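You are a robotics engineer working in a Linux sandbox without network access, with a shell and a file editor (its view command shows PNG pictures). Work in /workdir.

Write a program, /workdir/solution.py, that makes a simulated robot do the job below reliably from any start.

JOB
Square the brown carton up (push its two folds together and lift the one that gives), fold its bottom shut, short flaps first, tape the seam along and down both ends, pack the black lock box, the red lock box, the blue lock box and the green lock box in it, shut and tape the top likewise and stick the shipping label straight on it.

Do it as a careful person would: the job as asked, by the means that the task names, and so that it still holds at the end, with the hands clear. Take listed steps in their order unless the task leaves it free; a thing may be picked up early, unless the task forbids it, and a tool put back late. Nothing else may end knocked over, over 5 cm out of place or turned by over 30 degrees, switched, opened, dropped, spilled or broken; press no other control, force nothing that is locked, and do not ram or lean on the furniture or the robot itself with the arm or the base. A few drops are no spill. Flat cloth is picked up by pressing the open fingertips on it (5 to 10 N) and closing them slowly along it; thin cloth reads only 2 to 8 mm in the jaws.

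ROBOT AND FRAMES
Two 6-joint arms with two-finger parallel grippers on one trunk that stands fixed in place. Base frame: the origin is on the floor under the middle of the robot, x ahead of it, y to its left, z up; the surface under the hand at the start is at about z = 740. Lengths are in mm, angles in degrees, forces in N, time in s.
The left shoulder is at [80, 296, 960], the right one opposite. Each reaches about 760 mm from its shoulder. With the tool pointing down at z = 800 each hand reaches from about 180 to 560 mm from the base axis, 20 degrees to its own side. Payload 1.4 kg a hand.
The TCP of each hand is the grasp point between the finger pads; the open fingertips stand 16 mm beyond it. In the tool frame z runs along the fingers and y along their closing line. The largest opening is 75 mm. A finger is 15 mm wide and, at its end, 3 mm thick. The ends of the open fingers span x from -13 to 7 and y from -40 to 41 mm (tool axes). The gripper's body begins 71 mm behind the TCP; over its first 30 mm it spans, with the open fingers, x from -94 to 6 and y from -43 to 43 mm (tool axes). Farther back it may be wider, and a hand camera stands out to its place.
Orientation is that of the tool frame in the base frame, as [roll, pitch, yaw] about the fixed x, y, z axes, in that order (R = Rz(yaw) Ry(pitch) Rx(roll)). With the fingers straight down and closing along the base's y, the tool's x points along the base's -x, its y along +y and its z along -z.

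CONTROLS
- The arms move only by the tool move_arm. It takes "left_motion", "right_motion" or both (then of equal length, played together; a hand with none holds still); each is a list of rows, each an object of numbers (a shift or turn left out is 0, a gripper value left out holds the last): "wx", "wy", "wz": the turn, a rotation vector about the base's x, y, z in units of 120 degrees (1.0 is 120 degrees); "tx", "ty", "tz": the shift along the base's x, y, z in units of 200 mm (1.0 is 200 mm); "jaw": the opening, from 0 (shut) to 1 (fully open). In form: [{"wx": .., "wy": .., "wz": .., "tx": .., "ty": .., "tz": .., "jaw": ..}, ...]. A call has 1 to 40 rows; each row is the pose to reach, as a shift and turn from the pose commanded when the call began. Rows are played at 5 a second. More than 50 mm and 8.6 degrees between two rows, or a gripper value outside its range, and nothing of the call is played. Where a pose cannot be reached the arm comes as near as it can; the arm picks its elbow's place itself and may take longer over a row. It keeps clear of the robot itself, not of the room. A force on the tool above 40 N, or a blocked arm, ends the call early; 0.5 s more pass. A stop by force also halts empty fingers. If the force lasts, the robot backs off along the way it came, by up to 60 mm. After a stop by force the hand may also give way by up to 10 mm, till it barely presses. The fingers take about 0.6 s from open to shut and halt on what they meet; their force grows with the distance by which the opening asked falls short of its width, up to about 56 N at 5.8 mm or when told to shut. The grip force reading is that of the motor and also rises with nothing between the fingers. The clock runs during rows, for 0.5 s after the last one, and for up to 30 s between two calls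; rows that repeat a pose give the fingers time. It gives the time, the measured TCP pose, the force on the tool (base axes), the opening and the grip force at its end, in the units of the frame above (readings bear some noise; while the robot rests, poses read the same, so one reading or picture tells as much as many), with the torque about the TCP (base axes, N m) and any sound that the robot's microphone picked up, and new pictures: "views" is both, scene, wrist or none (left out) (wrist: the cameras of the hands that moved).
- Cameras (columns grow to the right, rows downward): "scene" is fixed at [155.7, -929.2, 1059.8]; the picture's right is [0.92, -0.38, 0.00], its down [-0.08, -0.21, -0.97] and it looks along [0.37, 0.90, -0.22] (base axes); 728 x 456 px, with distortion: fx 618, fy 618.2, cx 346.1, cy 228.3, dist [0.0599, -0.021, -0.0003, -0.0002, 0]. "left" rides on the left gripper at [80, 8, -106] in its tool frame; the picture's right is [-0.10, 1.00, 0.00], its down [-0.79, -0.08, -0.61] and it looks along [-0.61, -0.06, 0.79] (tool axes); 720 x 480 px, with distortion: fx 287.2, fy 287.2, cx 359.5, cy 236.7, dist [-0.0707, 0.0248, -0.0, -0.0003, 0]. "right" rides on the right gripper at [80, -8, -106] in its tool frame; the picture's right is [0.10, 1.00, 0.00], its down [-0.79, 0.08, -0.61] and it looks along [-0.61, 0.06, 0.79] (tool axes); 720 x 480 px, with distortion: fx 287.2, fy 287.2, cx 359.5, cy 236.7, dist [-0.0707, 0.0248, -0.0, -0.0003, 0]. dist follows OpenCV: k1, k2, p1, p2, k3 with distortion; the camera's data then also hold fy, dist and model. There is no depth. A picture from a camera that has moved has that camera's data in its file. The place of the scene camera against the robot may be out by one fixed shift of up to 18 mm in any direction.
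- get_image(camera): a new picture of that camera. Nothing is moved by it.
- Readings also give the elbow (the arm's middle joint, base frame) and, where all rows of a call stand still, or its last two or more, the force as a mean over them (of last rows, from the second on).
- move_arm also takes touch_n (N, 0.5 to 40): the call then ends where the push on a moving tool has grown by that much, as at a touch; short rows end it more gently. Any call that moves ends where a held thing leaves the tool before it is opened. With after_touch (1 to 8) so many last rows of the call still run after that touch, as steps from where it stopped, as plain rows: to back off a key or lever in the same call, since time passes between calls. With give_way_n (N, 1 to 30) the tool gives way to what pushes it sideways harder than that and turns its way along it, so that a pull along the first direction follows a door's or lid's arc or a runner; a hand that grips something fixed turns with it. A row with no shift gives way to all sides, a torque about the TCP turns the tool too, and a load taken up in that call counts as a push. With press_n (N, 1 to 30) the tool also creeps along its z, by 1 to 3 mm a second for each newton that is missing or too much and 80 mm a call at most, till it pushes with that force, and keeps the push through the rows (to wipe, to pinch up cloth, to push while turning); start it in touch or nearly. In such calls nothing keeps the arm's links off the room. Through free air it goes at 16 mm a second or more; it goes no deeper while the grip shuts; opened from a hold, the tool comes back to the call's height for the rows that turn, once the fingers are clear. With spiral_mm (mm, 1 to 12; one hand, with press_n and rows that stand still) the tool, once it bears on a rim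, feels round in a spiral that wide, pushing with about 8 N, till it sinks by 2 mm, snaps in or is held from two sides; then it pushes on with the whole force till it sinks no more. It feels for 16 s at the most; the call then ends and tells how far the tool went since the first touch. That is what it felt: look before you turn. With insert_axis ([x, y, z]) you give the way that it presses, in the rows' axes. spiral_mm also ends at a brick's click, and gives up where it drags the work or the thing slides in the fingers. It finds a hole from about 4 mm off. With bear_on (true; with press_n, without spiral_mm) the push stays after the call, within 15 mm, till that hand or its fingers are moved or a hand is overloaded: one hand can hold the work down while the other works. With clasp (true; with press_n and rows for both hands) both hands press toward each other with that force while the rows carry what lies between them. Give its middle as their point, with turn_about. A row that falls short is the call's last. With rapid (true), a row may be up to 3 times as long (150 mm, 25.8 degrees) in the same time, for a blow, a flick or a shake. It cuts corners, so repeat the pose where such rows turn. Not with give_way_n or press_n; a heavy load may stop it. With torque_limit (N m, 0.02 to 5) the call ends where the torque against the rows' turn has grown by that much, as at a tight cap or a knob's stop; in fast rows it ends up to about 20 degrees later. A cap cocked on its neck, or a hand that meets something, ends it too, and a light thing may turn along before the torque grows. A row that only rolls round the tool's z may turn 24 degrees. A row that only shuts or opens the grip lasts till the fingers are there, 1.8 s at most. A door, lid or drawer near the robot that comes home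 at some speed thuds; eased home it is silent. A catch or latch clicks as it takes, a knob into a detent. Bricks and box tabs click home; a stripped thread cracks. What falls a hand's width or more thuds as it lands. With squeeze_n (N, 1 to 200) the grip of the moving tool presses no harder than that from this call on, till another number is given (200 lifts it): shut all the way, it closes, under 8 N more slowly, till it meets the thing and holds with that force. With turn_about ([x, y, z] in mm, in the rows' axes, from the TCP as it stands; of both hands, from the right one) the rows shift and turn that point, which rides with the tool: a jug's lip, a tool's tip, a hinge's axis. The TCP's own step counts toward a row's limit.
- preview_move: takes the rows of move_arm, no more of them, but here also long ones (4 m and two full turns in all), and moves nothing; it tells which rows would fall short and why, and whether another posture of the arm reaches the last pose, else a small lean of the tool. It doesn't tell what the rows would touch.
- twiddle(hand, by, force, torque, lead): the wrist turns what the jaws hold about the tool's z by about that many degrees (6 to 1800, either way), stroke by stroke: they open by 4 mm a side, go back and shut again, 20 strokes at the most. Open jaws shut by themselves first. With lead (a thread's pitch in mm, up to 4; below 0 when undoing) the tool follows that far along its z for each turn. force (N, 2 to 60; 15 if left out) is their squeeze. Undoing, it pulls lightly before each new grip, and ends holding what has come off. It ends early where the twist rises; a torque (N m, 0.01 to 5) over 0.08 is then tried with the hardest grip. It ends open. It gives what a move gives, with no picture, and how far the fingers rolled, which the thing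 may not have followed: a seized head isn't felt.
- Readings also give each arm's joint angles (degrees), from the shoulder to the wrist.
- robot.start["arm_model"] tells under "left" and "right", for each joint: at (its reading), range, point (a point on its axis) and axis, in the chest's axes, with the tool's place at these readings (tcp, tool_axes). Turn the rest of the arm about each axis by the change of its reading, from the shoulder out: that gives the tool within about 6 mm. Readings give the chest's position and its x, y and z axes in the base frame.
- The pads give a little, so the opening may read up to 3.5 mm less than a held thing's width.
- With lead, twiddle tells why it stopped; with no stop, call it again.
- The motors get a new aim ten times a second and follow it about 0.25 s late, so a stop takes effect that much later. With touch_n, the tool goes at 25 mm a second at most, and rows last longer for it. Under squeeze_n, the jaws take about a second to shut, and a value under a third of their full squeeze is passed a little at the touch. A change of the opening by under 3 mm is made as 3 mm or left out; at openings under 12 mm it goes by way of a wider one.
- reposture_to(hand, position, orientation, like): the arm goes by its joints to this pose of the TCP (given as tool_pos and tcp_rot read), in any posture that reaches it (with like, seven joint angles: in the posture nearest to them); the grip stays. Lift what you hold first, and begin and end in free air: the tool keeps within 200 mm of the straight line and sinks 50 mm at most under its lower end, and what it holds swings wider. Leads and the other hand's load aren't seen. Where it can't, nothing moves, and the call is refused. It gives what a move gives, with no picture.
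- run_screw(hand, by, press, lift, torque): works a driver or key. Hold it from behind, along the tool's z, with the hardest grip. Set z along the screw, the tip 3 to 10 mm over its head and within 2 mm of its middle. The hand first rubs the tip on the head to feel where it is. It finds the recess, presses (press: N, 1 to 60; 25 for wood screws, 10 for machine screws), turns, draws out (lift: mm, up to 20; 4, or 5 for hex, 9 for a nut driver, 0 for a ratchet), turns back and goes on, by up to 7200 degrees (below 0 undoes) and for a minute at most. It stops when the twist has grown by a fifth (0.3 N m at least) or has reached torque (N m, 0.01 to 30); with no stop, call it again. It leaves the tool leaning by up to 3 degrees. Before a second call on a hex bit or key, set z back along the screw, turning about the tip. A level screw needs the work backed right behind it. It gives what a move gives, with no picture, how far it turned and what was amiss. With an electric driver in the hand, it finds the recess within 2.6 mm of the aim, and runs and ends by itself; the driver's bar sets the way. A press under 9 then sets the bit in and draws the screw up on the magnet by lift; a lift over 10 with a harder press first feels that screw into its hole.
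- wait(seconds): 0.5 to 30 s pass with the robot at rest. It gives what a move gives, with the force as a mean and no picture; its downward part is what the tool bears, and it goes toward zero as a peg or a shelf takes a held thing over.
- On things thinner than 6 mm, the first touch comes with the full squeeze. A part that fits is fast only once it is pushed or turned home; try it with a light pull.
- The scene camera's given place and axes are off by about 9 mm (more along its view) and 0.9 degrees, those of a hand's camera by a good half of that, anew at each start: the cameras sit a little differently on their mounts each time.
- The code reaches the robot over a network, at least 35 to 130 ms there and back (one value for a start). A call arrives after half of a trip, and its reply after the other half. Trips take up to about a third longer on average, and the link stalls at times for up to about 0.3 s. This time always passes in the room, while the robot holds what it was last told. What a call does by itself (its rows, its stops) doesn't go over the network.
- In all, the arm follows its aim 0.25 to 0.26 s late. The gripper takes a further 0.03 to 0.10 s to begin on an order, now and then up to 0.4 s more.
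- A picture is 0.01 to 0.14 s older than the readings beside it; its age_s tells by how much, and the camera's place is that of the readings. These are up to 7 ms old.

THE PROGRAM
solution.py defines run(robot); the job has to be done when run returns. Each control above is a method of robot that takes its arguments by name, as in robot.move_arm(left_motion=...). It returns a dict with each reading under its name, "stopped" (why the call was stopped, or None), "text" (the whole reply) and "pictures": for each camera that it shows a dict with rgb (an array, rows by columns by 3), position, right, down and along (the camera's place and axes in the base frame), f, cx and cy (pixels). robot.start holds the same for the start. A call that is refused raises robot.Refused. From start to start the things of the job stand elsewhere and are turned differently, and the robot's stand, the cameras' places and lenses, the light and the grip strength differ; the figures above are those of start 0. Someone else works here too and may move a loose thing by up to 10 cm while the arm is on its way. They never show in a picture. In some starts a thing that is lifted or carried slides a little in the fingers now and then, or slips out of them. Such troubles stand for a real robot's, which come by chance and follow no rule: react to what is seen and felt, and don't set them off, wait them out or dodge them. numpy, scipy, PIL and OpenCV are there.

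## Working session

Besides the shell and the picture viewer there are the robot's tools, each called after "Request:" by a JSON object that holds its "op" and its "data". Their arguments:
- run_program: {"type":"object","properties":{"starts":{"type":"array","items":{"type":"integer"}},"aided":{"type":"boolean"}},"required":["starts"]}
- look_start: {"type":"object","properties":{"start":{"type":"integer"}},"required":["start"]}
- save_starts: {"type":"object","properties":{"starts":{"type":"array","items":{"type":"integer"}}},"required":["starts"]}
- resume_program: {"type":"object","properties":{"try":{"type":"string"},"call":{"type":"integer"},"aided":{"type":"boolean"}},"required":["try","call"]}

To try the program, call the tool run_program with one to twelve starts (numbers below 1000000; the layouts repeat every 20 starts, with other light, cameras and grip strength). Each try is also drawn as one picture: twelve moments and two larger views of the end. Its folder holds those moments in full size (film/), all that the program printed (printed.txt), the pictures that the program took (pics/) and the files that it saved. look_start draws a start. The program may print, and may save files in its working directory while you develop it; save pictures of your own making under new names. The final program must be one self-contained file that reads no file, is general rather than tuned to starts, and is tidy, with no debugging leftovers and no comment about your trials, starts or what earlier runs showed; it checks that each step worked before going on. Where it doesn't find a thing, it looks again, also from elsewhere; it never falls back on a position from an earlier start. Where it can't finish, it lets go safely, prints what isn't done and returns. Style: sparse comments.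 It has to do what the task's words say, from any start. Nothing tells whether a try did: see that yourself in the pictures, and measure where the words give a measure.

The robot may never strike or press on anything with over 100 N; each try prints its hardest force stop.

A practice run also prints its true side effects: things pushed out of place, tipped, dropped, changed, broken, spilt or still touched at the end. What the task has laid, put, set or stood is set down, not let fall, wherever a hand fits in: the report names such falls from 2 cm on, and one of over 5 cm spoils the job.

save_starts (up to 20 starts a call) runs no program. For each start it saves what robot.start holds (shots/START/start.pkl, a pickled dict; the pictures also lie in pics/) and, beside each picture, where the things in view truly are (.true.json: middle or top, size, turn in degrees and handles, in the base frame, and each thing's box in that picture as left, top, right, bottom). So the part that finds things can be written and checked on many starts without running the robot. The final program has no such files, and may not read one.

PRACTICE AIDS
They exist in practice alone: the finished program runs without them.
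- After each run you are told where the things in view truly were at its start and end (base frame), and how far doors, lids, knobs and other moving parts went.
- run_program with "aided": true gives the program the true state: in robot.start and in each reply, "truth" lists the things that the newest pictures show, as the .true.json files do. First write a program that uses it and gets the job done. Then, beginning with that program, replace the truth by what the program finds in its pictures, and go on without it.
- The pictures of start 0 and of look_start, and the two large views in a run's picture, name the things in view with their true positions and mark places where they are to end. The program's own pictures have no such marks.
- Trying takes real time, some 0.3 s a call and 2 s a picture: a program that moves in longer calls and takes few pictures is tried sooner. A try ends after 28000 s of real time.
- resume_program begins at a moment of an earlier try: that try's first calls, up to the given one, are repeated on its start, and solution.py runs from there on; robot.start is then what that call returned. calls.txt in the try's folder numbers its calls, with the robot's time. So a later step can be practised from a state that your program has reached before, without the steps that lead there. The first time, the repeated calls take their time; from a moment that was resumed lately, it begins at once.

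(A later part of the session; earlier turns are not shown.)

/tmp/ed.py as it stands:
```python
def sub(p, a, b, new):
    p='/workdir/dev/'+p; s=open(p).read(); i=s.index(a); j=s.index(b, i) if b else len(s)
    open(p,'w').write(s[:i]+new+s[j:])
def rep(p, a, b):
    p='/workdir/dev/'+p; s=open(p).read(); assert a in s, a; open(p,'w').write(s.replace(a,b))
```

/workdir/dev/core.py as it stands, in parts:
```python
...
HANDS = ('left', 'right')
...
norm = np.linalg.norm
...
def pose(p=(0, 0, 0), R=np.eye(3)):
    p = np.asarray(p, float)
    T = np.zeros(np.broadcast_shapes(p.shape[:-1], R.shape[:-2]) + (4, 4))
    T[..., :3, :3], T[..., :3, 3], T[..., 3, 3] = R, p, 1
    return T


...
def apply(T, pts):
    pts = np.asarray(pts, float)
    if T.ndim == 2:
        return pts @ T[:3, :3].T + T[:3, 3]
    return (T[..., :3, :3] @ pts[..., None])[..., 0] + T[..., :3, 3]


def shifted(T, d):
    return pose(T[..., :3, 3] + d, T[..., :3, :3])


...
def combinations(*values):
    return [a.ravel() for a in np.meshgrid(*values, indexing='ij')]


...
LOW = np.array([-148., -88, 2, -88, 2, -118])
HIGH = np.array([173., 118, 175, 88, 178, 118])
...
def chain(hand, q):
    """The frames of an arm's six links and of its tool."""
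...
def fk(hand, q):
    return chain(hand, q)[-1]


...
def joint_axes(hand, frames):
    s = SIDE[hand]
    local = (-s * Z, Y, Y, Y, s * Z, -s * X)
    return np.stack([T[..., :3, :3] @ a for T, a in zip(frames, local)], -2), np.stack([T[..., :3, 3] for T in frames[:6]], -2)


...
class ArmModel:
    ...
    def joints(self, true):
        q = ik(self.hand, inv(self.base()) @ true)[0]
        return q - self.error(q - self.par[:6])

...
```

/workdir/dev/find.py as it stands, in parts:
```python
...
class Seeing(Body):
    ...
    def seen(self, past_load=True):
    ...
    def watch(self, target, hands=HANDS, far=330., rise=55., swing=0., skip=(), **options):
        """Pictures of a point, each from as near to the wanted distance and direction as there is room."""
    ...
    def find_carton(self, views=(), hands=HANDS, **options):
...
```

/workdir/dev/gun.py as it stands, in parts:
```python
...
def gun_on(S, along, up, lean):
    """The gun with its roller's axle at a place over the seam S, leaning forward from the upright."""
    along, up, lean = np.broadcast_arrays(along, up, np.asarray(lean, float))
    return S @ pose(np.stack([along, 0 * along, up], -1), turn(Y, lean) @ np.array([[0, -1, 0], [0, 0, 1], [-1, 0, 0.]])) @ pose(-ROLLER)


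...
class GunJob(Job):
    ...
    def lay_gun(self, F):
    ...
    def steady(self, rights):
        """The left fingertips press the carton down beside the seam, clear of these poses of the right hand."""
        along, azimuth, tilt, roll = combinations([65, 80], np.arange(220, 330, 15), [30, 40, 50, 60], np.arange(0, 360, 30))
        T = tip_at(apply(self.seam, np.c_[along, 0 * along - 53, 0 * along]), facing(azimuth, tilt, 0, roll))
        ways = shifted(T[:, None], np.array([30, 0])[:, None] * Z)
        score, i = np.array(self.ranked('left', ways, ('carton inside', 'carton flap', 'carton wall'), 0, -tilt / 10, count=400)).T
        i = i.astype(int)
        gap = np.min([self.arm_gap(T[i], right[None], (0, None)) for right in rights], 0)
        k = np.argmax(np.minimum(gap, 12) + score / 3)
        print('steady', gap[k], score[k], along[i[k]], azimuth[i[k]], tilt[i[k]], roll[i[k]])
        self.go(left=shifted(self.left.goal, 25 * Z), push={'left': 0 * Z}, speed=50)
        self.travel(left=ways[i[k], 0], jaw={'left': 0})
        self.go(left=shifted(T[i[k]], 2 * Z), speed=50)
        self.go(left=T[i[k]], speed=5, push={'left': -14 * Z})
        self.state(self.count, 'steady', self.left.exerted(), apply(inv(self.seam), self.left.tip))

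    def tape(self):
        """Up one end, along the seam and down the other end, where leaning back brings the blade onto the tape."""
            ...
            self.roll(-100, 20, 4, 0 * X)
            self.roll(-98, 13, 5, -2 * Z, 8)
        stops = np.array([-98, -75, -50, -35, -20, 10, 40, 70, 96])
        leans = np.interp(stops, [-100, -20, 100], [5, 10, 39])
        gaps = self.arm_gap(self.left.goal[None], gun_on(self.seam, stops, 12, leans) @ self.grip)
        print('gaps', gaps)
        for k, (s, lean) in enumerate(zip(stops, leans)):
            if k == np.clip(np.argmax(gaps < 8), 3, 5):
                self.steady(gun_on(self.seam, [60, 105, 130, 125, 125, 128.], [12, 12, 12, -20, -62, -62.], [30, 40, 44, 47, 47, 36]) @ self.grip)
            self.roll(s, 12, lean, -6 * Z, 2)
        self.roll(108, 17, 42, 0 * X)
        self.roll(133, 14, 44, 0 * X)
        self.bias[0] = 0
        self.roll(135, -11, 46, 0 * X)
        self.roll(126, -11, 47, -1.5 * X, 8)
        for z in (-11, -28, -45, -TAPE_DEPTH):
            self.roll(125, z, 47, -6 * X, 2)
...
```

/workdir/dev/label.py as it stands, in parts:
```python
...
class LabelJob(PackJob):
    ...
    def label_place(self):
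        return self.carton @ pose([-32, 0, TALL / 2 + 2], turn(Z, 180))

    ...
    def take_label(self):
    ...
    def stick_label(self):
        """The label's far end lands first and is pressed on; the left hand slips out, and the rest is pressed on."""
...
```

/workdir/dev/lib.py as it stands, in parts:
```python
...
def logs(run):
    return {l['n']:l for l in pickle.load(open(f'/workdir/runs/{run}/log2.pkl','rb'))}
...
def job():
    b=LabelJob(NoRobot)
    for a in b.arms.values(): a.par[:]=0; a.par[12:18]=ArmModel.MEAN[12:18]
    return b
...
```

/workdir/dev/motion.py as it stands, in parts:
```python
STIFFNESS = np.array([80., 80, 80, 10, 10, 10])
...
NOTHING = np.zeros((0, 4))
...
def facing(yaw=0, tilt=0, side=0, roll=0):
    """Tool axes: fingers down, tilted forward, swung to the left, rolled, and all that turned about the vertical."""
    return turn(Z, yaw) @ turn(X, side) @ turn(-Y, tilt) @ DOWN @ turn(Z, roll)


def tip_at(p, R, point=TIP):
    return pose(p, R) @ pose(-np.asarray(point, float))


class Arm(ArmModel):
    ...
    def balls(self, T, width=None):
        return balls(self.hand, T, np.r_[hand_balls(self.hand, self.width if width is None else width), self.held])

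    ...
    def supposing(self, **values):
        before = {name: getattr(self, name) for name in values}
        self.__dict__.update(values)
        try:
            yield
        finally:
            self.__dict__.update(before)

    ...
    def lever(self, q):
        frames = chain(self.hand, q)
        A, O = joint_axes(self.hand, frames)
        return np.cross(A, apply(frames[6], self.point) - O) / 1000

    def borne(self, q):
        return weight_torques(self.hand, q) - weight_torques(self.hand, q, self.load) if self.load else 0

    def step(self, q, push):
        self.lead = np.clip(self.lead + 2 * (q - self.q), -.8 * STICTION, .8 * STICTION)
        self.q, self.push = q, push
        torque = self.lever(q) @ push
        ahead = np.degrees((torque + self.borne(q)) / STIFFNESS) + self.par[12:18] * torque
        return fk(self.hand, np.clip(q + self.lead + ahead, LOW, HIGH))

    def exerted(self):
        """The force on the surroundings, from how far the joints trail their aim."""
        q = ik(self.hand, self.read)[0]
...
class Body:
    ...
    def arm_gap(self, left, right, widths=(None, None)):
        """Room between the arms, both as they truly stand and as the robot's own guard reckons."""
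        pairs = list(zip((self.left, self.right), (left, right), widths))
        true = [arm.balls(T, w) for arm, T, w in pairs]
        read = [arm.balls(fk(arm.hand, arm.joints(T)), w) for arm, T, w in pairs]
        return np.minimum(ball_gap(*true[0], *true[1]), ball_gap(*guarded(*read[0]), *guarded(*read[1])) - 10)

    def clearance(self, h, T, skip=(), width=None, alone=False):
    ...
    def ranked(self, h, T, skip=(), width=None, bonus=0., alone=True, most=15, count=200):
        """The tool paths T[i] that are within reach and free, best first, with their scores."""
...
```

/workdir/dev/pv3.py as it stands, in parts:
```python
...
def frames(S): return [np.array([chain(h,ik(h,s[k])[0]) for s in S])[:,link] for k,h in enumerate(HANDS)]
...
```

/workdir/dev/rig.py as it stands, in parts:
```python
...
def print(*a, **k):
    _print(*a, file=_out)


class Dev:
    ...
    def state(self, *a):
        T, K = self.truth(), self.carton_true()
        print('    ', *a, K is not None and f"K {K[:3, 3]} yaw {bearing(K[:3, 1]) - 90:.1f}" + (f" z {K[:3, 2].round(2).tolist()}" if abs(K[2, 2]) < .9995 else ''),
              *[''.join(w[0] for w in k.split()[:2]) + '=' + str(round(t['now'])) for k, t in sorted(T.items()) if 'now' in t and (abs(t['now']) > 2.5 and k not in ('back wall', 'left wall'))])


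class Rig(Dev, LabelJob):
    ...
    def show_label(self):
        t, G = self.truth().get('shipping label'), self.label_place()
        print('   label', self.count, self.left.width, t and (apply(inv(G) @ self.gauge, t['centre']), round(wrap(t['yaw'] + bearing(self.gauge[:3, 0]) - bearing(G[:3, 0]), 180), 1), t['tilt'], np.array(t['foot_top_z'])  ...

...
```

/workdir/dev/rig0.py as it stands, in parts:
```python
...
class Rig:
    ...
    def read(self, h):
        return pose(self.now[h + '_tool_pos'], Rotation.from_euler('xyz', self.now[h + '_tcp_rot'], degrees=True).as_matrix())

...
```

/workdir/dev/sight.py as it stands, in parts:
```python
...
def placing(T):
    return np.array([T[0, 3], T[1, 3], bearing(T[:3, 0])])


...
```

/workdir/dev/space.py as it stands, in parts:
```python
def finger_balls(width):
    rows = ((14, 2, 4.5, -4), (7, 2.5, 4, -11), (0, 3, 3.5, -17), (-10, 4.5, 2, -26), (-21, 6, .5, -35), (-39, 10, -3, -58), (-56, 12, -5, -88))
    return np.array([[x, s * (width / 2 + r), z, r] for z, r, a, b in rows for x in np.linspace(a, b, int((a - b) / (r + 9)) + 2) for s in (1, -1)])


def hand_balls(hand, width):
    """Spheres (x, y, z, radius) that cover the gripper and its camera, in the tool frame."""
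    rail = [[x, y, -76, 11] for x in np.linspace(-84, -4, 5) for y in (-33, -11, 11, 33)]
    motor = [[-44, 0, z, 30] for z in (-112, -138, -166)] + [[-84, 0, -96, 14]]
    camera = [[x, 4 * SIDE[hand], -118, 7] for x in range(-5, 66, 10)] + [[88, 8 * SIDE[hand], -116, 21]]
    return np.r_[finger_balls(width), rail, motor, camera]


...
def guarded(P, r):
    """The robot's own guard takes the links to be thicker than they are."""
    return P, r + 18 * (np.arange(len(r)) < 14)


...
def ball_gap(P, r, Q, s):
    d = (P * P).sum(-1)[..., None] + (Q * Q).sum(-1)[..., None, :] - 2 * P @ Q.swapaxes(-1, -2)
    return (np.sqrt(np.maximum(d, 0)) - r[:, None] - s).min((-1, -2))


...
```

```bash
cd /workdir/dev; cat lib.py | head -90; cat build.sh s.sh dr.sh; ls
```

```text
import pickle, json, glob, sys, os
exec(open('/workdir/dev/core.py').read()); exec(open('/workdir/dev/vision.py').read()); exec(open('/workdir/dev/sight.py').read())
np.set_printoptions(precision=1, suppress=True, linewidth=200)
def arms_of(par):
    A={h:ArmModel(h) for h in HANDS}
    for h in HANDS: A[h].par=par[h]
    return A
def load_views(f, arms=None):
    out=[]
    for d in pickle.load(open(f,'rb')):
        v=View.__new__(View); v.__dict__.update(d)
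        if arms and v.hand: v.T=arms[v.hand].camera(v.read,v.told)
        out.append(v)
    return out
def truth0(s):
    T={}
    for c in ['scene','left','right']:
        for t in json.load(open(f'/workdir/shots/{s%20}/pics/000_{c}.true.json'))['things']: T[t['name']]=t
    return T
def mosaic(views,z,step=1.,lo=(50,-700),hi=(950,560)):
    G=level_grid(z,step,lo,hi); S=[v.sample(G) for v in views]
    I=np.array([np.where(m[...,None],a,np.nan) for a,m in S],np.float32)
    import warnings; warnings.simplefilter('ignore')
    return np.nan_to_num(np.nanmedian(I,0)).astype(np.uint8), G
exec(open('/workdir/dev/space.py').read()); exec(open('/workdir/dev/motion.py').read())
def shots(run):
    out={}
    for (n,h),d in pickle.load(open(f'/workdir/runs/{run}/shots.pkl','rb')).items():
        f=f'/workdir/runs/{run}/c{n:03d}_{h}.png'
        if not os.path.exists(f): continue
        v=View.__new__(View); v.__dict__.update(d)
        v.rgb=np.ascontiguousarray(cv2.imread(f)[...,::-1]); v.free=np.full(v.rgb.shape[:2],255,np.uint8)
        v.hide(v.read,finger_hulls(d['width']),7); v.free[355:]=0
        out[n,h[0]]=v
    return out
def logs(run):
    return {l['n']:l for l in pickle.load(open(f'/workdir/runs/{run}/log2.pkl','rb'))}
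def plane(v,T,xr,yr,step=.25,tick=10,label=''):
    x,y=np.meshgrid(np.arange(xr[0],xr[1],step),np.arange(yr[1],yr[0],-step))
    im=v.sample(apply(T,np.dstack([x,y,0*x])))[0][...,::-1].copy()
    o=im.copy()
    for a in range(int(np.ceil(xr[0]/tick))*tick,xr[1],tick):
        u=int((a-xr[0])/step); cv2.line(o,(u,0),(u,o.shape[0]),(255,255,0),1)
    for a in range(int(np.ceil(yr[0]/tick))*tick,yr[1],tick):
        u=int((yr[1]-a)/step); cv2.line(o,(0,u),(o.shape[1],u),(255,255,0),1)
    im=cv2.addWeighted(im,.8,o,.2,0)
    for a in range(int(np.ceil(xr[0]/tick/2))*tick*2,xr[1],tick*2): cv2.putText(im,str(a),(int((a-xr[0])/step)+1,10),0,.35,(0,255,255),1)
    for a in range(int(np.ceil(yr[0]/tick/2))*tick*2,yr[1],tick*2): cv2.putText(im,str(a),(0,int((yr[1]-a)/step)-1),0,.35,(0,255,255),1)
    cv2.putText(im,label,(30,im.shape[0]-6),0,.5,(0,255,255),1)
    return im
def sheet(ims,cols,out='/workdir/v/m.png'):
    H=max(i.shape[0] for i in ims); W=max(i.shape[1] for i in ims)
    M=np.zeros(((len(ims)+cols-1)//cols*H,cols*W,3),np.uint8)
    for k,i in enumerate(ims):
        r,c=divmod(k,cols); M[r*H:r*H+i.shape[0],c*W:c*W+i.shape[1]]=i
    cv2.imwrite(out,M)
class NoRobot:
    start={'left_tool_pos':[317,236,955],'left_tcp_rot':[180,0,180],'right_tool_pos':[317,-99,961],'right_tcp_rot':[180,0,180]}
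def model():
    b=Body(NoRobot)
    for a in b.arms.values(): a.par[:]=0; a.par[12:18]=ArmModel.MEAN[12:18]
    return b
for _f in ('find','boxes','job','gun','fold','pack','label'): exec(open(f'/workdir/dev/{_f}.py').read())
def job():
    b=LabelJob(NoRobot)
    for a in b.arms.values(): a.par[:]=0; a.par[12:18]=ArmModel.MEAN[12:18]
    return b
def true_carton(l,end='bottom'):
    s=open('/workdir/dev/rig.py').read(); ns=dict(globals())
    exec('class D:\n'+s[s.index('    def truth(self)'):s.index('    def state(self')],ns)
    d=ns['D'](); d.reply=l['reply']; return d.carton_true(end)
def draw(im,v,pts,col=(0,255,255),closed=True):
    pts=np.asarray(pts,float); pts=np.r_[pts,pts[:1]] if closed else pts
    for a,b in zip(pts[:-1],pts[1:]):
        u=v.project(np.linspace(a,b,12)); u=u[u[:,0]>-5e3]
        if len(u)>1: cv2.polylines(im,[(u*16).astype(np.int32)],False,col,1,cv2.LINE_AA,4)
def draw_carton(im,v,K,flaps=(0,0,0,0),col=(0,255,255)):
    for side,a in zip(SIDES,flaps):
        h=(LONG if side%180==0 else WIDE)/2
        draw(im,v,apply(K@flap_pose(side,a),[[0,2-h,0],[0,2-h,FLAP],[0,h-2,FLAP],[0,h-2,0]]),col)
        draw(im,v,apply(K@flap_pose(side,0),[[0,-h,0],[0,-h,-TALL],[0,h,-TALL],[0,h,0]]),col)
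def draw_box(im,v,B,col=(255,0,255)):
    draw(im,v,apply(B,[[x*47.5,y*28,36] for x,y in ((1,1),(1,-1),(-1,-1),(-1,1))]),col)
#!/bin/bash
cd /workdir/dev; cat core.py vision.py sight.py space.py motion.py find.py boxes.py job.py gun.py fold.py pack.py label.py rig.py "$@" > ../solution.py; python3 -m py_compile ../solution.py
#!/bin/bash
# s.sh run starts...: compact logs
cd /workdir; r=$1; shift
for s in "$@"; do echo "== $s"; sed -E 's/^(#[0-9]+) t=.* (heard: .*|stopped: .{0,70}).*$/\1 \2/; s/bb=90 fb=90 lb=90 rb=90//; s/([0-9]\.[0-9][0-9])[0-9]{3,}/\1/g; s/\. / /g; s/\.\]/]/g; s/ +/ /g; s/\[ /[/g; s/ \]/]/g; s/ lock box//; s/brown carton/flat/; s/blue tape gun/gun/' runs/${r}_start$s/out.txt | grep -v "^resumed" | grep -E "${G:-.}" | cut -c1-${W:-170} | tail -n ${T:-200}; tail -n 3 runs/${r}_start$s/printed.txt | cut -c1-200; done
#!/bin/bash
# dr.sh call code run...: dry runs, two at a time
cd /workdir; n=$1; code=$2; shift; shift
printf '%s\n' "$@" | xargs -P 2 -I{} sh -c "timeout 270 python3 dev/dry.py {} $n \"$code\" > /tmp/dry_{}.txt 2>&1"
for r in "$@"; do echo == $r; sed -E 's/([0-9]\.[0-9])[0-9]{4,}/\1/g; s/ +/ /g; s/\[ /[/g; s/\. / /g' /tmp/dry_$r.txt | grep -v "^resumed\|^walls\|in hand" | cut -c1-${W:-150}; done
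bound.pkl
boxes.py
build.sh
bx.py
cal0.pkl
cal1.pkl
cal11.pkl
camerr.py
chk.py
chk2.py
core.py
core_old.py
dr.sh
dry.py
e1.py
e10.py
e11.py
e12.py
e13.py
e14.py
e15.py
e16.py
e17.py
e18.py
e19.py
e2.py
e20.py
e21.py
e22.py
e23.py
e24.py
e25.py
e26.py
e27.py
e28.py
e29.py
e3.py
e30.py
e31.py
e32.py
e33.py
e4.py
e40.py
e41.py
e42.py
e43.py
e44.py
e5.py
e6.py
e7.py
e8.py
e9.py
e_cal.py
ed.py
find.py
fit1.py
fold.py
fold_old.py
fr.py
gun.py
job.py
job_clasp_old.py
kin0.py
kp.py
label.py
last.sh
lay.py
layouts.pkl
lg.py
lib.py
mont.py
motion.py
motion_old.py
o.sh
ov.py
p1.py
pack.py
pick_cal.py
pv.py
pv2.py
pv3.py
r1.py
r2.py
r3.py
r4.py
r5.py
r6.py
r7.py
rig.py
rig0.py
s.sh
scan.py
sfm.py
sight.py
space.py
t_ik.py
t_sp.py
t_sp2.py
t_sv.py
vision.py
```

```bash
cd /workdir; grep -l "meet the other arm" runs/*/out.txt runs/*/printed.txt 2>/dev/null; grep -h "meet the other arm" runs/*/out.txt | cut -c1-400 | tail -20
```

```text
runs/009_start1/out.txt
runs/015_start1/out.txt
runs/016_start1/out.txt
runs/017_start1/out.txt
runs/031_start0/out.txt
runs/033_start0/out.txt
runs/050_start0/out.txt
runs/052_start0/out.txt
runs/066_start0/out.txt
runs/070_start5/out.txt
#45 t=142.5 (22) | l [351.  -18.1 741.3] err [-3.3  0.9 -1.7] F [  0.2   0.  -11.2] w 0.0 | r [411.8 -99.7 848.5] err [-9.1 -1.6 -0.1] F [ 6.3  3.1 -6.8] w 0.0 right hand out of reach, approached as far as the arm can: row 8 (row 8: the arm would meet the other arm; short by 11.0 mm and 4.0 degrees)
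#47 t=146.3 (29) | l [351.  -18.1 741.3] err [-3.3  0.9 -1.7] F [  0.2   0.  -11.2] w 0.0 | r [ 410.1 -101.7  849.5] err [-10.9  -3.6   0.8] F [ 7.7  4.2 -9.3] w 0.0 right hand out of reach, approached as far as the arm can: row 6 (row 6: the arm would meet the other arm; short by 10.0 mm and 4.0 degrees)
#49 t=150.3 (36) | l [351.  -18.1 741.3] err [-3.3  0.9 -1.7] F [  0.2   0.  -11.2] w 0.0 | r [ 411.6 -100.2  855.6] err [-9.4 -2.1  6.9] F [  9.5   5.3 -12.5] w 0.0 right hand out of reach, approached as far as the arm can: row 6 (row 6: the arm would meet the other arm; short by 11.0 mm and 4.0 degrees)
#50 t=151.1 (37) | l [351.  -18.1 741.3] err [-3.3  0.9 -1.7] F [  0.2   0.  -11.2] w 0.0 | r [ 412.5 -101.   855.4] err [ 20.1   1.6 -27.3] F [-32.2 -17.9  38.7] w 0.0 right hand out of reach, approached as far as the arm can: row 1 (row 1: the arm would meet the other arm; short by 7.0 mm and 1.0 degrees)
{'stopped': None, 'text': 'right hand would fall short: row 21, 22, 23, 24, 25, 26, 27, 28, 29 (row 21: the arm would meet the other arm; short by 4.0 mm and 0.0 degrees; another posture of the arm reaches the last pose)', 'right hand would fall short': 'row 21, 22, 23, 24, 25, 26, 27, 28, 29 (row 21: the arm would meet the other arm; short by 4.0 mm and 0.0 degrees; another posture of the arm rea
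ll short: row 27, 28, 29 (row 27: the arm would meet the other arm; short by 9.0 mm and 0.0 degrees; another posture of the arm reaches the last pose)
d fall short: row 28, 29 (row 28: the arm would meet the other arm; short by 4.0 mm and 0.0 degrees; another posture of the arm reaches the last pose)
, 24, 25, 26, 27, 28, 29 (row 20: the arm would meet the other arm; short by 9.0 mm and 0.0 degrees; another posture of the arm reaches the last pose)
 24, 25, 26, 27, 28, 29 (row 18: the arm would meet the other arm; short by 11.0 mm and 0.0 degrees; another posture of the arm reaches the last pose)
 24, 25, 26, 27, 28, 29 (row 11: the arm would meet the other arm; short by 10.0 mm and 0.0 degrees; another posture of the arm reaches the last pose)
#27 t=90.1 (11) | l [317.8  49.8 799.9] err [19.9 33.  -1.1] F [-8.6 -2.8  7.5] w 0.0 | r [314.  -49.3 900.6] err [-25.6   2.   10.1] F [30.8  3.3 -9.4] w 35.5 right hand out of reach, approached as far as the arm can: row 4 (row 4: the arm would meet the other arm; short by 8.0 mm and 0.0 degrees)
#29 t=93.8 (17) right hand out of reach, approached as far as the arm can: row 1 (row 1: the arm would meet the other arm; short by 24.0 mm and 2.0 degrees)
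#30 t=94.6 (19) right hand out of reach, approached as far as the arm can: row 1 (row 1: the arm would meet the other arm; short by 6.0 mm and 4.0 degrees)
#31 t=95.4 (21) right hand out of reach, approached as far as the arm can: row 1 (row 1: the arm would meet the other arm; short by 8.0 mm and 5.0 degrees)
#33 t=97.9 (27) right hand out of reach, approached as far as the arm can: row 1 (row 1: the arm would meet the other arm; short by 16.0 mm and 8.0 degrees)
#34 t=116.8 (9) | l [ 262.8  -52.6 1019.2] err [32.1 26.8 31.3] F [-8.9 -2.2 10.7] w 0.0 | r [ 508.2 -102.   989.6] err [-2.9 -0.4  1.5] F [ 0.  -0.1 -0.1] w 0.0 left hand out of reach, approached as far as the arm can: row 16 (row 16: the arm would meet the other arm; short by 12.0 mm and 2.0 degrees)
#106 t=254.7 (45) | l [416.7 -23.4 918.5] err [ 0.7 -1.1 10.5] F [  0.5  -1.  -16. ] w 0.0 | r [361.4 -36.6 924.9] err [ 0.8 -3.6 -1.2] F [-3.4  0.9 -0.2] w 21.8 right hand out of reach, approached as far as the arm can: row 9 (row 9: the arm would meet the other arm; short by 7.0 mm and 1.0 degrees) heard: rip
#108 t=257.0 (222) | l [430.4 -55.  921.4] err [-4.6  1.2 13.4] F [  1.7  -2.4 -20.5] w 0.0 | r [ 375.9 -141.7  892.1] err [  13.8 -129.7   16. ] F [-17.6  14.9   6.3] w 22.1 right hand out of reach, approached as far as the arm can: row 6 (row 6: the arm would meet the other arm; short by 6.0 mm and 1.0 degrees)
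#120 t=294.0 (650) | l [411.4 -48.7 913.9] err [-10.9   0.7   6. ] F [  1.2  -1.2 -20.3] w 0.0 | r [352.2 -35.  912.5] err [-0.6 -0.6 -6.5] F [-3.9  0.3  4.8] w 21.8 right hand out of reach, approached as far as the arm can: row 4 (row 4: the arm would meet the other arm; short by 5.0 mm and 2.0 degrees)
#350 t=836.9 (630) | l [436.2 -53.1 838.2] err [-1.6 -1.   3.2] F [  0.2   0.1 -19. ] w 0.0 right hand out of reach, approached as far as the arm can: row 1 (row 1: the arm would meet the other arm; short by 10.0 mm and 2.0 degrees)
```

```bash
cd /workdir/dev; cat > /tmp/g1.py <<'E'
exec(open('/workdir/dev/lib.py').read())
def names(h):
    n=['up%d'%i for i in range(4)]+['fore%d'%i for i in range(5)]+['wr%d'%i for i in range(5)]
    fb=finger_balls(0); n+=['fin']*len(fb)+['rail']*20+['mot']*4+['stalk']*8+['cam']
    return n+['held']*100
for run,ns in (('070_start5',(346,347,348,349,350)),('066_start0',(118,119,120)),('052_start0',(106,107,108)),('050_start0',(105,106))):
    try: L=logs(run)
    except Exception as e: print(run,e); continue
    for n in ns:
        l=L[n]; A=l['arms']
        for what in ('read','aim'):
            B={h:balls(h,A[h][what],np.r_[hand_balls(h,A[h]['width'])]) for h in HANDS}
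            P,r=B['left'];Q,s=B['right']
            D=norm(P[:,None]-Q,axis=-1)-r[:,None]-s
            o=np.argsort(D.ravel()); seen=set(); out=[]
            for k in o[:400]:
                i,j=divmod(k,len(Q)); key=(names('l')[i],names('r')[j])
                if key not in seen and len(seen)<4: seen.add(key); out.append((key,round(D[i,j])))
            print(run,n,what,out)
        print('    ',l['reply']['left_joint angles'],l['reply']['right_joint angles'])
E
python3 /tmp/g1.py
```

```text
070_start5 346 read [(('rail', 'fin'), 53), (('fin', 'fin'), 75), (('mot', 'fin'), 76), (('wr0', 'fin'), 87)]
070_start5 346 aim [(('wr0', 'fin'), 85), (('fore4', 'fin'), 86), (('fore3', 'fin'), 95), (('wr1', 'fin'), 95)]
     [32.3, 58.0, 0.0, 53.7, 55.4, 51.8, -17.8] [26.4, -7.0, 0.0, 121.9, 7.1, 80.5, -20.5]
070_start5 347 read [(('rail', 'fin'), 61), (('fore2', 'fin'), 68), (('fore3', 'fin'), 72), (('mot', 'fin'), 75)]
070_start5 347 aim [(('fore3', 'fin'), 74), (('fore2', 'fin'), 75), (('fore1', 'fin'), 75), (('wr0', 'fin'), 76)]
     [32.3, 58.0, 0.0, 53.7, 55.4, 51.8, -17.8] [39.1, -9.5, 0.0, 126.4, 3.8, 94.6, -21.2]
070_start5 348 read [(('fore2', 'fin'), 58), (('fore1', 'fin'), 59), (('fore3', 'fin'), 71), (('rail', 'fin'), 73)]
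070_start5 348 aim [(('fore1', 'fin'), 50), (('fore0', 'fin'), 54), (('fore2', 'fin'), 64), (('fore3', 'fin'), 65)]
     [32.3, 58.0, 0.0, 53.7, 55.4, 51.8, -17.8] [51.8, -8.1, 0.0, 128.2, 0.5, 108.9, -22.6]
070_start5 349 read [(('fore1', 'fin'), 49), (('fore2', 'fin'), 61), (('fore0', 'fin'), 61), (('up3', 'fin'), 65)]
070_start5 349 aim [(('fore0', 'fin'), 39), (('up3', 'fin'), 44), (('fore1', 'fin'), 46), (('up3', 'rail'), 54)]
     [32.3, 58.0, 0.0, 53.7, 55.4, 51.8, -17.8] [62.0, -3.9, 0.0, 128.1, -3.0, 120.5, -23.9]
070_start5 350 read [(('fore1', 'fin'), 49), (('fore2', 'fin'), 61), (('fore0', 'fin'), 61), (('up3', 'fin'), 65)]
070_start5 350 aim [(('up3', 'fin'), 28), (('fore0', 'fin'), 36), (('fore1', 'fin'), 38), (('fore2', 'fin'), 40)]
     [32.3, 58.0, 0.0, 53.7, 55.4, 51.8, -17.8] [62.0, -3.9, 0.0, 128.1, -3.0, 120.4, -23.9]
066_start0 118 read [(('rail', 'fin'), 49), (('fin', 'fin'), 60), (('wr0', 'fin'), 74), (('fore4', 'fin'), 75)]
066_start0 118 aim [(('fore1', 'fin'), 53), (('fore2', 'fin'), 54), (('fore3', 'fin'), 66), (('wr0', 'fin'), 66)]
     [30.4, 34.0, 0.0, 82.4, 36.5, 43.3, -21.8] [55.1, -6.8, 0.0, 115.1, 23.5, 124.0, -28.8]
066_start0 119 read [(('fore2', 'fin'), 46), (('fore3', 'fin'), 58), (('fore1', 'fin'), 58), (('fore2', 'rail'), 65)]
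066_start0 119 aim [(('fore1', 'fin'), 38), (('fore0', 'fin'), 44), (('fore2', 'fin'), 50), (('fore3', 'fin'), 51)]
     [30.3, 34.0, 0.0, 82.7, 36.5, 43.3, -21.7] [66.8, -3.3, 0.0, 111.7, 15.5, 131.1, -26.4]
066_start0 120 read [(('fore1', 'fin'), 42), (('fore2', 'fin'), 42), (('fore1', 'rail'), 57), (('fore3', 'fin'), 61)]
066_start0 120 aim [(('fore0', 'fin'), 30), (('fore1', 'fin'), 39), (('fore2', 'fin'), 43), (('fore0', 'rail'), 48)]
     [30.3, 34.0, 0.0, 82.6, 36.5, 43.3, -21.7] [70.7, -1.0, 0.0, 110.1, 13.7, 133.1, -26.6]
052_start0 106 read [(('cam', 'fin'), 52), (('fin', 'fin'), 66), (('cam', 'rail'), 73), (('stalk', 'fin'), 82)]
052_start0 106 aim [(('cam', 'fin'), 41), (('stalk', 'fin'), 75), (('fore1', 'fin'), 88), (('fore0', 'fin'), 96)]
     [22.5, 50.0, 0.0, 74.3, 49.6, 27.6, 96.7] [47.9, -1.2, 0.0, 119.3, 8.8, 124.7, -23.6]
052_start0 107 read [(('cam', 'fin'), 62), (('fin', 'fin'), 69), (('rail', 'fin'), 81), (('cam', 'rail'), 88)]
052_start0 107 aim [(('fore0', 'fin'), 56), (('fore1', 'fin'), 61), (('cam', 'fin'), 64), (('fore0', 'rail'), 70)]
     [22.4, 49.9, 0.0, 74.2, 51.4, 27.6, 96.7] [58.0, 4.0, 0.0, 115.6, 11.8, 138.6, -26.0]
052_start0 108 read [(('cam', 'fin'), 67), (('rail', 'fin'), 75), (('fore1', 'fin'), 77), (('fore2', 'fin'), 79)]
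052_start0 108 aim [(('up3', 'fin'), 21), (('up3', 'rail'), 31), (('fore0', 'fin'), 39), (('up2', 'rail'), 47)]
     [22.4, 49.9, 0.0, 74.5, 51.4, 27.6, 96.7] [64.5, 8.2, 0.0, 110.4, 16.2, 144.6, -27.2]
050_start0 105 read [(('cam', 'fin'), 56), (('stalk', 'fin'), 85), (('fore1', 'fin'), 87), (('fore0', 'fin'), 88)]
050_start0 105 aim [(('fore0', 'fin'), 86), (('fore0', 'rail'), 93), (('cam', 'fin'), 97), (('fore1', 'fin'), 99)]
     [19.7, 49.2, 0.0, 74.4, 54.8, 27.5, 60.5] [59.8, 1.1, 0.0, 101.0, 23.3, 131.2, -15.1]
050_start0 106 read [(('cam', 'fin'), 30), (('fore0', 'fin'), 50), (('fore1', 'fin'), 60), (('fore0', 'rail'), 63)]
050_start0 106 aim [(('fore0', 'fin'), 45), (('up3', 'fin'), 52), (('up3', 'rail'), 52), (('fore0', 'rail'), 62)]
     [19.7, 49.2, 0.0, 74.4, 54.8, 27.6, 60.5] [67.9, 8.8, 0.0, 95.9, 23.9, 141.2, -16.7]
```

```bash
cd /workdir/dev; cat > /tmp/p.py <<'E'
from ed import *
rep('motion.py','''        self.q, self.push = q, push
        torque = self.lever(q) @ push
        ahead = np.degrees((torque + self.borne(q)) / STIFFNESS) + self.par[12:18] * torque
        return fk(self.hand, np.clip(q + self.lead + ahead, LOW, HIGH))
''','''        self.q, self.push = q, push
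        return fk(self.hand, np.clip(q + self.lead + self.ahead(q), LOW, HIGH))

    def ahead(self, q):
        torque = self.lever(q) @ self.push
        return np.degrees((torque + self.borne(q)) / STIFFNESS) + self.par[12:18] * torque
''')
rep('motion.py','''        frames = chain(self.hand, q)
        A, O = joint_axes(self.hand, frames)
        return np.cross(A, apply(frames[6], self.point) - O) / 1000
''','''        frames = chain(self.hand, q)
        A, O = joint_axes(self.hand, frames)
        return np.cross(A, apply(frames[6], self.point)[..., None, :] - O) / 1000
''')
rep('motion.py','''        pairs = list(zip((self.left, self.right), (left, right), widths))
        true = [arm.balls(T, w) for arm, T, w in pairs]
        read = [arm.balls(fk(arm.hand, arm.joints(T)), w) for arm, T, w in pairs]
        return np.minimum(ball_gap(*true[0], *true[1]), ball_gap(*guarded(*read[0]), *guarded(*read[1])) - 10)
''','''        true, aimed = [], []
        for arm, T, width in zip((self.left, self.right), (left, right), widths):
            q = arm.joints(T)
            true += arm.balls(T, width)
            with arm.supposing(held=NOTHING):
                aimed += guarded(*arm.balls(fk(arm.hand, q + arm.ahead(q)), width))
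        return np.minimum(ball_gap(*true), ball_gap(*aimed) - 10)
''')
E
PYTHONPATH=. python3 /tmp/p.py; cat ed.py; cat > /tmp/g2.py <<'E'
exec(open('/workdir/dev/lib.py').read())
import copy
def load(run,n):
    g=job(); l=logs(run)[n]
    for h in HANDS: g.arms[h].__dict__.update(copy.deepcopy(l['arms'][h]))
    g.__dict__.update(copy.deepcopy(l['memo'])); return g
for run,n in (('070_start5',341),('066_start0',110),('066_start5',120)):
    L=logs(run); n=max(k for k in L if k<=n and 'seam' in L[k]['memo'])
    g=load(run,n); self=g
    print(run,n,placing(g.seam),g.seam[2,3],g.bias,g.trim)
    rights=gun_on(self.seam@pose(g.bias+g.trim), [60, 108, 133, 135, 125, 125, 128.], [12, 17, 14,-11, -20, -62, -62.], [30, 42, 44,46, 47, 47, 31]) @ self.grip
    along, azimuth, tilt, roll = combinations([35,50,65, 80,95], np.arange(190, 330, 15), [20,30, 40, 50, 60,70], np.arange(0, 360, 30))
    T = tip_at(apply(self.seam, np.c_[along, 0 * along - 53, 0 * along]), facing(azimuth, tilt, 0, roll))
    ways = shifted(T[:, None], np.array([30, 0])[:, None] * Z)
    score, i = np.array(self.ranked('left', ways, ('carton inside', 'carton flap', 'carton wall'), 0, -tilt / 10, count=1600)).T
    i = i.astype(int)
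    for f in (18,12):
      with g.left.supposing(push=-f*Z), g.right.supposing(push=0*Z):
        gap = np.min([self.arm_gap(T[i], right[None], (0, None)) for right in rights], 0)
      for a in (35,50,65,80,95):
        m=np.where(along[i]==a)[0]
        if not len(m): continue
        k=m[np.argmax(gap[m])]
        print(f,a,round(gap[k]),score[k],azimuth[i[k]],tilt[i[k]],roll[i[k]], (gap[m]>10).sum(),len(m))
E
python3 /tmp/g2.py
```

```text
def sub(p, a, b, new):
    p='/workdir/dev/'+p; s=open(p).read(); i=s.index(a); j=s.index(b, i) if b else len(s)
    open(p,'w').write(s[:i]+new+s[j:])
def rep(p, a, b):
    p='/workdir/dev/'+p; s=open(p).read(); assert a in s, a; open(p,'w').write(s.replace(a,b))
070_start5 341 [ 446.3 -136.2  134.5] 835.0 [ 4.1  0.  -8.5] [10.2 -4.9  5.5]
18 35 24 8.0 250 70 180 32 278
18 50 23 8.0 250 70 180 36 290
18 65 18 8.0 250 70 330 44 300
18 80 19 8.0 250 70 300 49 316
18 95 24 8.0 265 70 0 56 333
12 35 25 8.0 250 70 210 34 278
12 50 23 8.0 250 70 180 40 290
12 65 18 8.0 250 70 330 44 300
12 80 19 8.0 250 70 300 48 316
12 95 24 8.0 265 70 0 50 333
066_start0 110 [ 427.7 -133.2  132.7] 908.0 [  3.5   0.  -10. ] [ 12.  -12.    1.9]
18 35 15 8.0 250 70 180 10 256
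18 50 18 8.0 250 70 180 17 270
18 65 10 -2.1603395784243133 235 50 150 6 281
18 80 11 8.0 250 70 300 6 291
18 95 18 8.0 250 70 240 33 299
12 35 17 8.0 250 70 180 11 256
12 50 18 8.0 250 70 180 17 270
12 65 11 8.0 250 70 0 6 281
12 80 11 8.0 250 70 300 6 291
12 95 18 8.0 250 70 240 33 299
066_start5 120 [ 441.  -137.1  135.6] 908.0 [-1.2  0.  -8.2] [11.7 -1.   3.4]
18 35 33 8.0 250 70 180 40 245
18 50 26 8.0 250 70 330 45 267
18 65 21 8.0 250 70 330 50 281
18 80 23 8.0 250 70 300 56 292
18 95 28 8.0 250 70 330 59 301
12 35 33 8.0 250 70 180 41 245
12 50 26 8.0 250 70 330 46 267
12 65 21 8.0 250 70 330 53 281
12 80 23 8.0 250 70 300 56 292
12 95 28 8.0 250 70 330 56 301
```

```bash
cd /workdir/dev; cat > /tmp/g2.py <<'E'
exec(open('/workdir/dev/lib.py').read())
import copy
def load(run,n):
    g=job(); l=logs(run)[n]
    for h in HANDS: g.arms[h].__dict__.update(copy.deepcopy(l['arms'][h]))
    g.__dict__.update(copy.deepcopy(l['memo'])); return g
def names(h):
    n=['up%d'%i for i in range(4)]+['fore%d'%i for i in range(5)]+['wr%d'%i for i in range(5)]
    fb=finger_balls(0); n+=['fin']*len(fb)+['rail']*20+['mot']*4+['stalk']*8+['cam']
    return n+['held']*100
def detail(g,l,r):
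    true, aimed = [], []
    for arm, T, width in zip((g.left, g.right), (l, r), (0,None)):
        q = arm.joints(T)
        true += arm.balls(T, width)
        with arm.supposing(held=NOTHING):
            aimed += guarded(*arm.balls(fk(arm.hand, q + arm.ahead(q)), width))
    out=[]
    for (P,a,Q,b),m in ((true,0),(aimed,10)):
        D=norm(P[:,None]-Q,axis=-1)-a[:,None]-b-m; i,j=np.unravel_index(D.argmin(),D.shape); out.append((names(0)[i],names(0)[j],round(D[i,j])))
    return out
for run,n in (('070_start5',349),('066_start0',119),('066_start5',120)):
    L=logs(run); n=max(k for k in L if k<=n and 'seam' in L[k]['memo'])
    g=load(run,n); self=g
    print(run,n,placing(g.seam),g.seam[2,3],g.bias,g.trim,g.left.par[:6],g.right.par[:6])
    rights=gun_on(self.seam@pose(g.bias+g.trim), [60, 108, 133, 135, 125, 125, 128.], [12, 17, 14,-11, -20, -62, -62.], [30, 42, 44,46, 47, 47, 31]) @ self.grip
    with g.right.supposing(push=0*Z):
        print('as it was',[detail(g,g.left.goal,r) for r in rights])
    along, azimuth, tilt, roll = combinations([50,65, 80,95], np.arange(190, 330, 15), [30, 40, 50, 60,70], np.arange(0, 360, 30))
    T = tip_at(apply(self.seam, np.c_[along, 0 * along - 53, 0 * along]), facing(azimuth, tilt, 0, roll))
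    ways = shifted(T[:, None], np.array([30, 0])[:, None] * Z)
    score, i = np.array(self.ranked('left', ways, ('carton inside', 'carton flap', 'carton wall'), 0, -tilt / 10, count=1600)).T
    i = i.astype(int)
    with g.left.supposing(push=-18*Z), g.right.supposing(push=0*Z):
      G = np.array([self.arm_gap(T[i], right[None], (0, None)) for right in rights]); gap=G.min(0)
      for a in (30,40,50,60,70):
        m=np.where(tilt[i]==a)[0]
        if not len(m): continue
        k=m[np.argmax(gap[m])]
        print(a,round(gap[k]),round(score[k]),along[i[k]],azimuth[i[k]],roll[i[k]], (gap[m]>10).sum(),len(m), G[:,k].argmin(), detail(g,T[i[k]],rights[G[:,k].argmin()]))
E
python3 /tmp/g2.py
```

```text
070_start5 349 [ 445.7 -135.6  134.5] 835.0 [ 4.1  0.  -7.5] [ 4.4 -8.1  5.5] [-1.   0.3 -0.2  3.9 -0.5  2.1] [ 0.9 -0.3  0.7 -6.8  1.6 -2.4]
as it was [[('fin', 'held', 14), ('fore3', 'fin', 21)], [('up3', 'held', 38), ('up3', 'fin', 3)], [('up3', 'held', 25), ('up3', 'fin', -10)], [('up3', 'held', 29), ('up3', 'fin', -6)], [('up3', 'held', 34), ('up3', 'fin', -2)], [('rail', 'held', 48), ('up3', 'fin', 12)], [('rail', 'held', 33), ('fore1', 'fin', 17)]]
30 -1 5 95 235 150 0 213 0 [('cam', 'held', -1), ('fore3', 'fin', 45)]
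40 18 9 95 235 150 7 213 2 [('fin', 'held', 39), ('up3', 'fin', 18)]
50 21 10 95 235 150 38 208 0 [('fin', 'held', 21), ('fore0', 'fin', 81)]
60 22 9 95 250 330 58 201 1 [('fin', 'held', 22), ('fore0', 'fin', 35)]
70 22 -5 95 235 150 68 195 1 [('fin', 'held', 22), ('fore0', 'fin', 69)]
066_start0 119 [ 427.7 -133.2  132.7] 908.0 [  3.5   0.  -10. ] [ 12.  -12.    1.9] [ 0.1  0.5  0.4  1.6  2.1 -0.9] [ 0.8 -0.5  0.6 -7.2 -0.4  1.7]
as it was [[('fin', 'held', 10), ('fore4', 'fin', 40)], [('rail', 'held', 27), ('fore0', 'fin', 6)], [('rail', 'held', 38), ('fore0', 'fin', -1)], [('rail', 'held', 35), ('fore0', 'fin', 6)], [('rail', 'held', 29), ('fore0', 'fin', 12)], [('rail', 'held', 29), ('up3', 'wr4', 28)], [('rail', 'held', 25), ('fore1', 'fin', 19)]]
30 -5 2 80 235 150 0 192 3 [('up3', 'held', 27), ('up3', 'fin', -5)]
40 9 6 95 235 150 0 196 3 [('up3', 'held', 40), ('up3', 'fin', 9)]
50 14 10 95 250 210 8 196 3 [('cam', 'held', 14), ('up3', 'fin', 18)]
60 17 9 95 250 240 18 193 0 [('fin', 'held', 17), ('fore0', 'fin', 89)]
70 18 8 50 250 180 36 190 0 [('fin', 'held', 18), ('fore0', 'fin', 98)]
066_start5 120 [ 441.  -137.1  135.6] 908.0 [-1.2  0.  -8.2] [11.7 -1.   3.4] [-1.   0.3 -0.2  3.9 -0.5  2.1] [ 0.9 -0.3  0.7 -6.8  1.6 -2.4]
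as it was [[('wr2', 'fin', -42), ('wr1', 'fin', 16)], [('fore3', 'held', -43), ('fore2', 'fin', -53)], [('mot', 'held', -34), ('fore2', 'fin', -74)], [('mot', 'held', -29), ('fore2', 'fin', -66)], [('mot', 'held', -25), ('fore2', 'fin', -68)], [('cam', 'held', -28), ('wr0', 'fin', -62)], [('fore3', 'fin', -31), ('fore4', 'fin', -74)]]
30 5 3 65 235 150 0 191 0 [('cam', 'held', 5), ('fore3', 'fin', 51)]
40 24 8 95 235 150 25 195 0 [('fin', 'held', 24), ('fore3', 'fin', 81)]
50 25 5 95 235 150 46 196 0 [('fin', 'held', 25), ('fore2', 'fin', 97)]
60 28 9 95 250 330 67 194 1 [('fin', 'held', 28), ('fore0', 'fin', 41)]
70 28 8 95 250 330 72 192 1 [('fin', 'held', 28), ('fore0', 'fin', 54)]
```

```bash
cd /workdir/dev; cat > /tmp/p.py <<'E'
from ed import *
sub('gun.py',"        along, azimuth, tilt, roll = combinations([65, 80]","        print('steady'",'''        along, azimuth, tilt, roll = combinations([75, 92], np.arange(225, 276, 10), [40, 50, 60], np.arange(0, 360, 30))
        T = tip_at(apply(self.seam, np.c_[along, 0 * along - 53, 0 * along]), facing(azimuth, tilt, 0, roll))
        ways = shifted(T[:, None], np.array([30, 0])[:, None] * Z)
        score, i = np.array(self.ranked('left', ways, 'carton', 0, -tilt / 10, count=400)).T
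        i = i.astype(int)
        with self.left.supposing(push=-18 * Z), self.right.supposing(push=0 * Z):
            gap = np.min([self.arm_gap(T[i], right[None], (0, None)) for right in rights], 0)
        k = np.argmax(np.minimum(gap, 20) + score / 3)
''')
rep('gun.py',"self.steady(gun_on(self.seam, [60, 105, 130, 125, 125, 128.], [12, 12, 12, -20, -62, -62.], [30, 40, 44, 47, 47, 36]) @ self.grip)",
"self.steady(gun_on(self.seam @ pose(self.bias + self.trim), [60, 108, 134, 125, 128], [12, 17, 5, -62, -62], [30, 42, 45, 47, 31]) @ self.grip)")
E
PYTHONPATH=. python3 /tmp/p.py; cat > e45.py <<'E'


SRC = ('070_start5', None)


def main(g):
    g.quiet = True
    F = g.gun
    g.tape()
    g.lay_gun(F)
    g.find_carton()
    for s in (1, -1):
        g.watch(apply(g.carton, [0, 111 * s, 0]), ('left' if s > 0 else 'right',), 250, 35)
    print('LABEL', g.count)
    g.quiet = False
    g.take_label()
    g.stick_label()
    g.watch(g.label_place()[:3, 3], ('right',), 220, 70)
    g.show_label()
    g.state()
E
./build.sh e45.py; ./dr.sh 325 "main(g)" 070_start5 | tail -40
```

```text
#415 t=942.7 (8)
#416 t=943.5 (8)
#417 t=945.1 (8) | r [384.3 -118.1 836.3] err [-0.1 0.9 1.2] F [0 -0.1 -7.5] w 10.0
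 dab 417 -52.0 [-0.5 -52.7 1.3] [0 -0.1 -7.5]
#418 t=946.1 (8) | r [384.4 -119 843 ] err [0 -0 0.] F [-0 -0 0.] w 10.0
#419 t=946.9 (8) | r [393.6 -128.2 843 ] err [-0 0 -0.] F [0 -0 0.] w 10.0
#420 t=948.5 (8) | r [393.5 -127.3 836.3] err [-0.1 0.9 1.3] F [0 -0.1 -7.5] w 10.0
 dab 420 -39.0 [-0.5 -39.7 1.3] [0 -0.1 -7.5]
#421 t=949.5 (8) | r [393.6 -128.2 843 ] err [0 0 0.] F [0 -0 0.] w 10.0
#422 t=950.3 (8) | r [402.7 -137.5 843 ] err [-0 -0 0.] F [-0 -0 0.] w 10.0
#423 t=951.9 (8) | r [402.6 -136.6 836.3] err [-0.1 0.9 1.3] F [-0 -0.1 -7.5] w 10.0
 dab 423 -26.0 [-0.6 -26.7 1.3] [-0 -0.1 -7.5]
#424 t=952.9 (8) | r [402.7 -137.5 843 ] err [-0 0 0.] F [-0 -0 0.] w 10.0
#425 t=953.7 (8) | r [411.8 -146.8 843 ] err [-0 -0 -0.] F [-0 -0 0.] w 10.0
#426 t=955.3 (8) | r [411.7 -145.9 836.3] err [-0 0.9 1.3] F [-0 -0.1 -7.5] w 10.0
 dab 426 -13.0 [-0.6 -13.7 1.3] [-0 -0.1 -7.5]
#427 t=956.3 (8) | r [411.8 -146.8 843 ] err [-0 -0 -0.] F [-0 -0 0.] w 10.0
#428 t=957.1 (8) | r [420.9 -156 843 ] err [-0 -0 0.] F [-0 -0 0.] w 10.0
#429 t=958.7 (8) | r [420.9 -155.2 836.4] err [-0 0.9 1.3] F [-0 -0.1 -7.5] w 10.0
 dab 429 0.0 [-0.6 -0.6 1.4] [-0 -0.1 -7.5]
#430 t=959.7 (8) | r [420.9 -156 843 ] err [0 -0 -0.] F [-0 -0 0.] w 10.0
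#431 t=960.5 (8) | r [430 -165.3 843 ] err [-0 -0 0.] F [-0 -0 0.] w 10.0
#432 t=962.1 (8) | r [430 -164.4 836.4] err [-0 0.9 1.4] F [-0 -0.1 -7.5] w 10.0
 dab 432 13.0 [-0.6 12.4 1.4] [-0 -0.1 -7.5]
#433 t=963.1 (8) | r [430 -165.3 843 ] err [-0 -0 0.] F [0 -0 0.] w 10.0
#434 t=963.9 (8) | r [439.1 -174.6 843 ] err [-0 -0 0.] F [-0 -0 0.] w 10.0
#435 t=965.5 (8) | r [439.1 -173.7 836.4] err [0 0.9 1.4] F [-0 -0.1 -7.5] w 10.0
 dab 435 26.0 [-0.6 25.4 1.4] [-0 -0.1 -7.5]
#436 t=966.5 (8) | r [439.1 -174.6 843 ] err [0 -0 0.] F [0 -0 0.] w 10.0
#437 t=967.3 (8) | r [448.2 -183.9 843 ] err [0 0 0.] F [-0 -0 0.] w 10.0
#438 t=968.9 (8) | r [448.3 -183 836.5] err [0 0.9 1.4] F [-0 -0.1 -7.5] w 10.0
 dab 438 39.0 [-0.6 38.4 1.5] [-0 -0.1 -7.5]
#439 t=969.9 (8) | r [448.2 -183.9 843 ] err [0 0 0.] F [-0 -0 0.] w 10.0
#440 t=970.7 (8) | r [457.3 -193.1 843 ] err [-0 -0 0.] F [-0 -0 0.] w 10.0
#441 t=972.3 (8) | r [457.4 -192.3 836.5] err [0.1 0.9 1.5] F [-0 -0.1 -7.5] w 10.0
 dab 441 52.0 [-0.6 51.4 1.5] [-0 -0.1 -7.5]
#442 t=973.3 (8) | r [457.3 -193.1 843 ] err [-0 0 0.] F [-0 -0 0.] w 10.0
#443 t=974.3 (8) | r [457.3 -193.1 893 ] err [0 -0 0.] F [-0 -0 0.] w 10.0
#444 t=977.7 (8) | r [412.8 -135.7 922.2] err [-0 -0 -0.] F [-0 -0 0.] w 10.0
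 end 977.7 9
```

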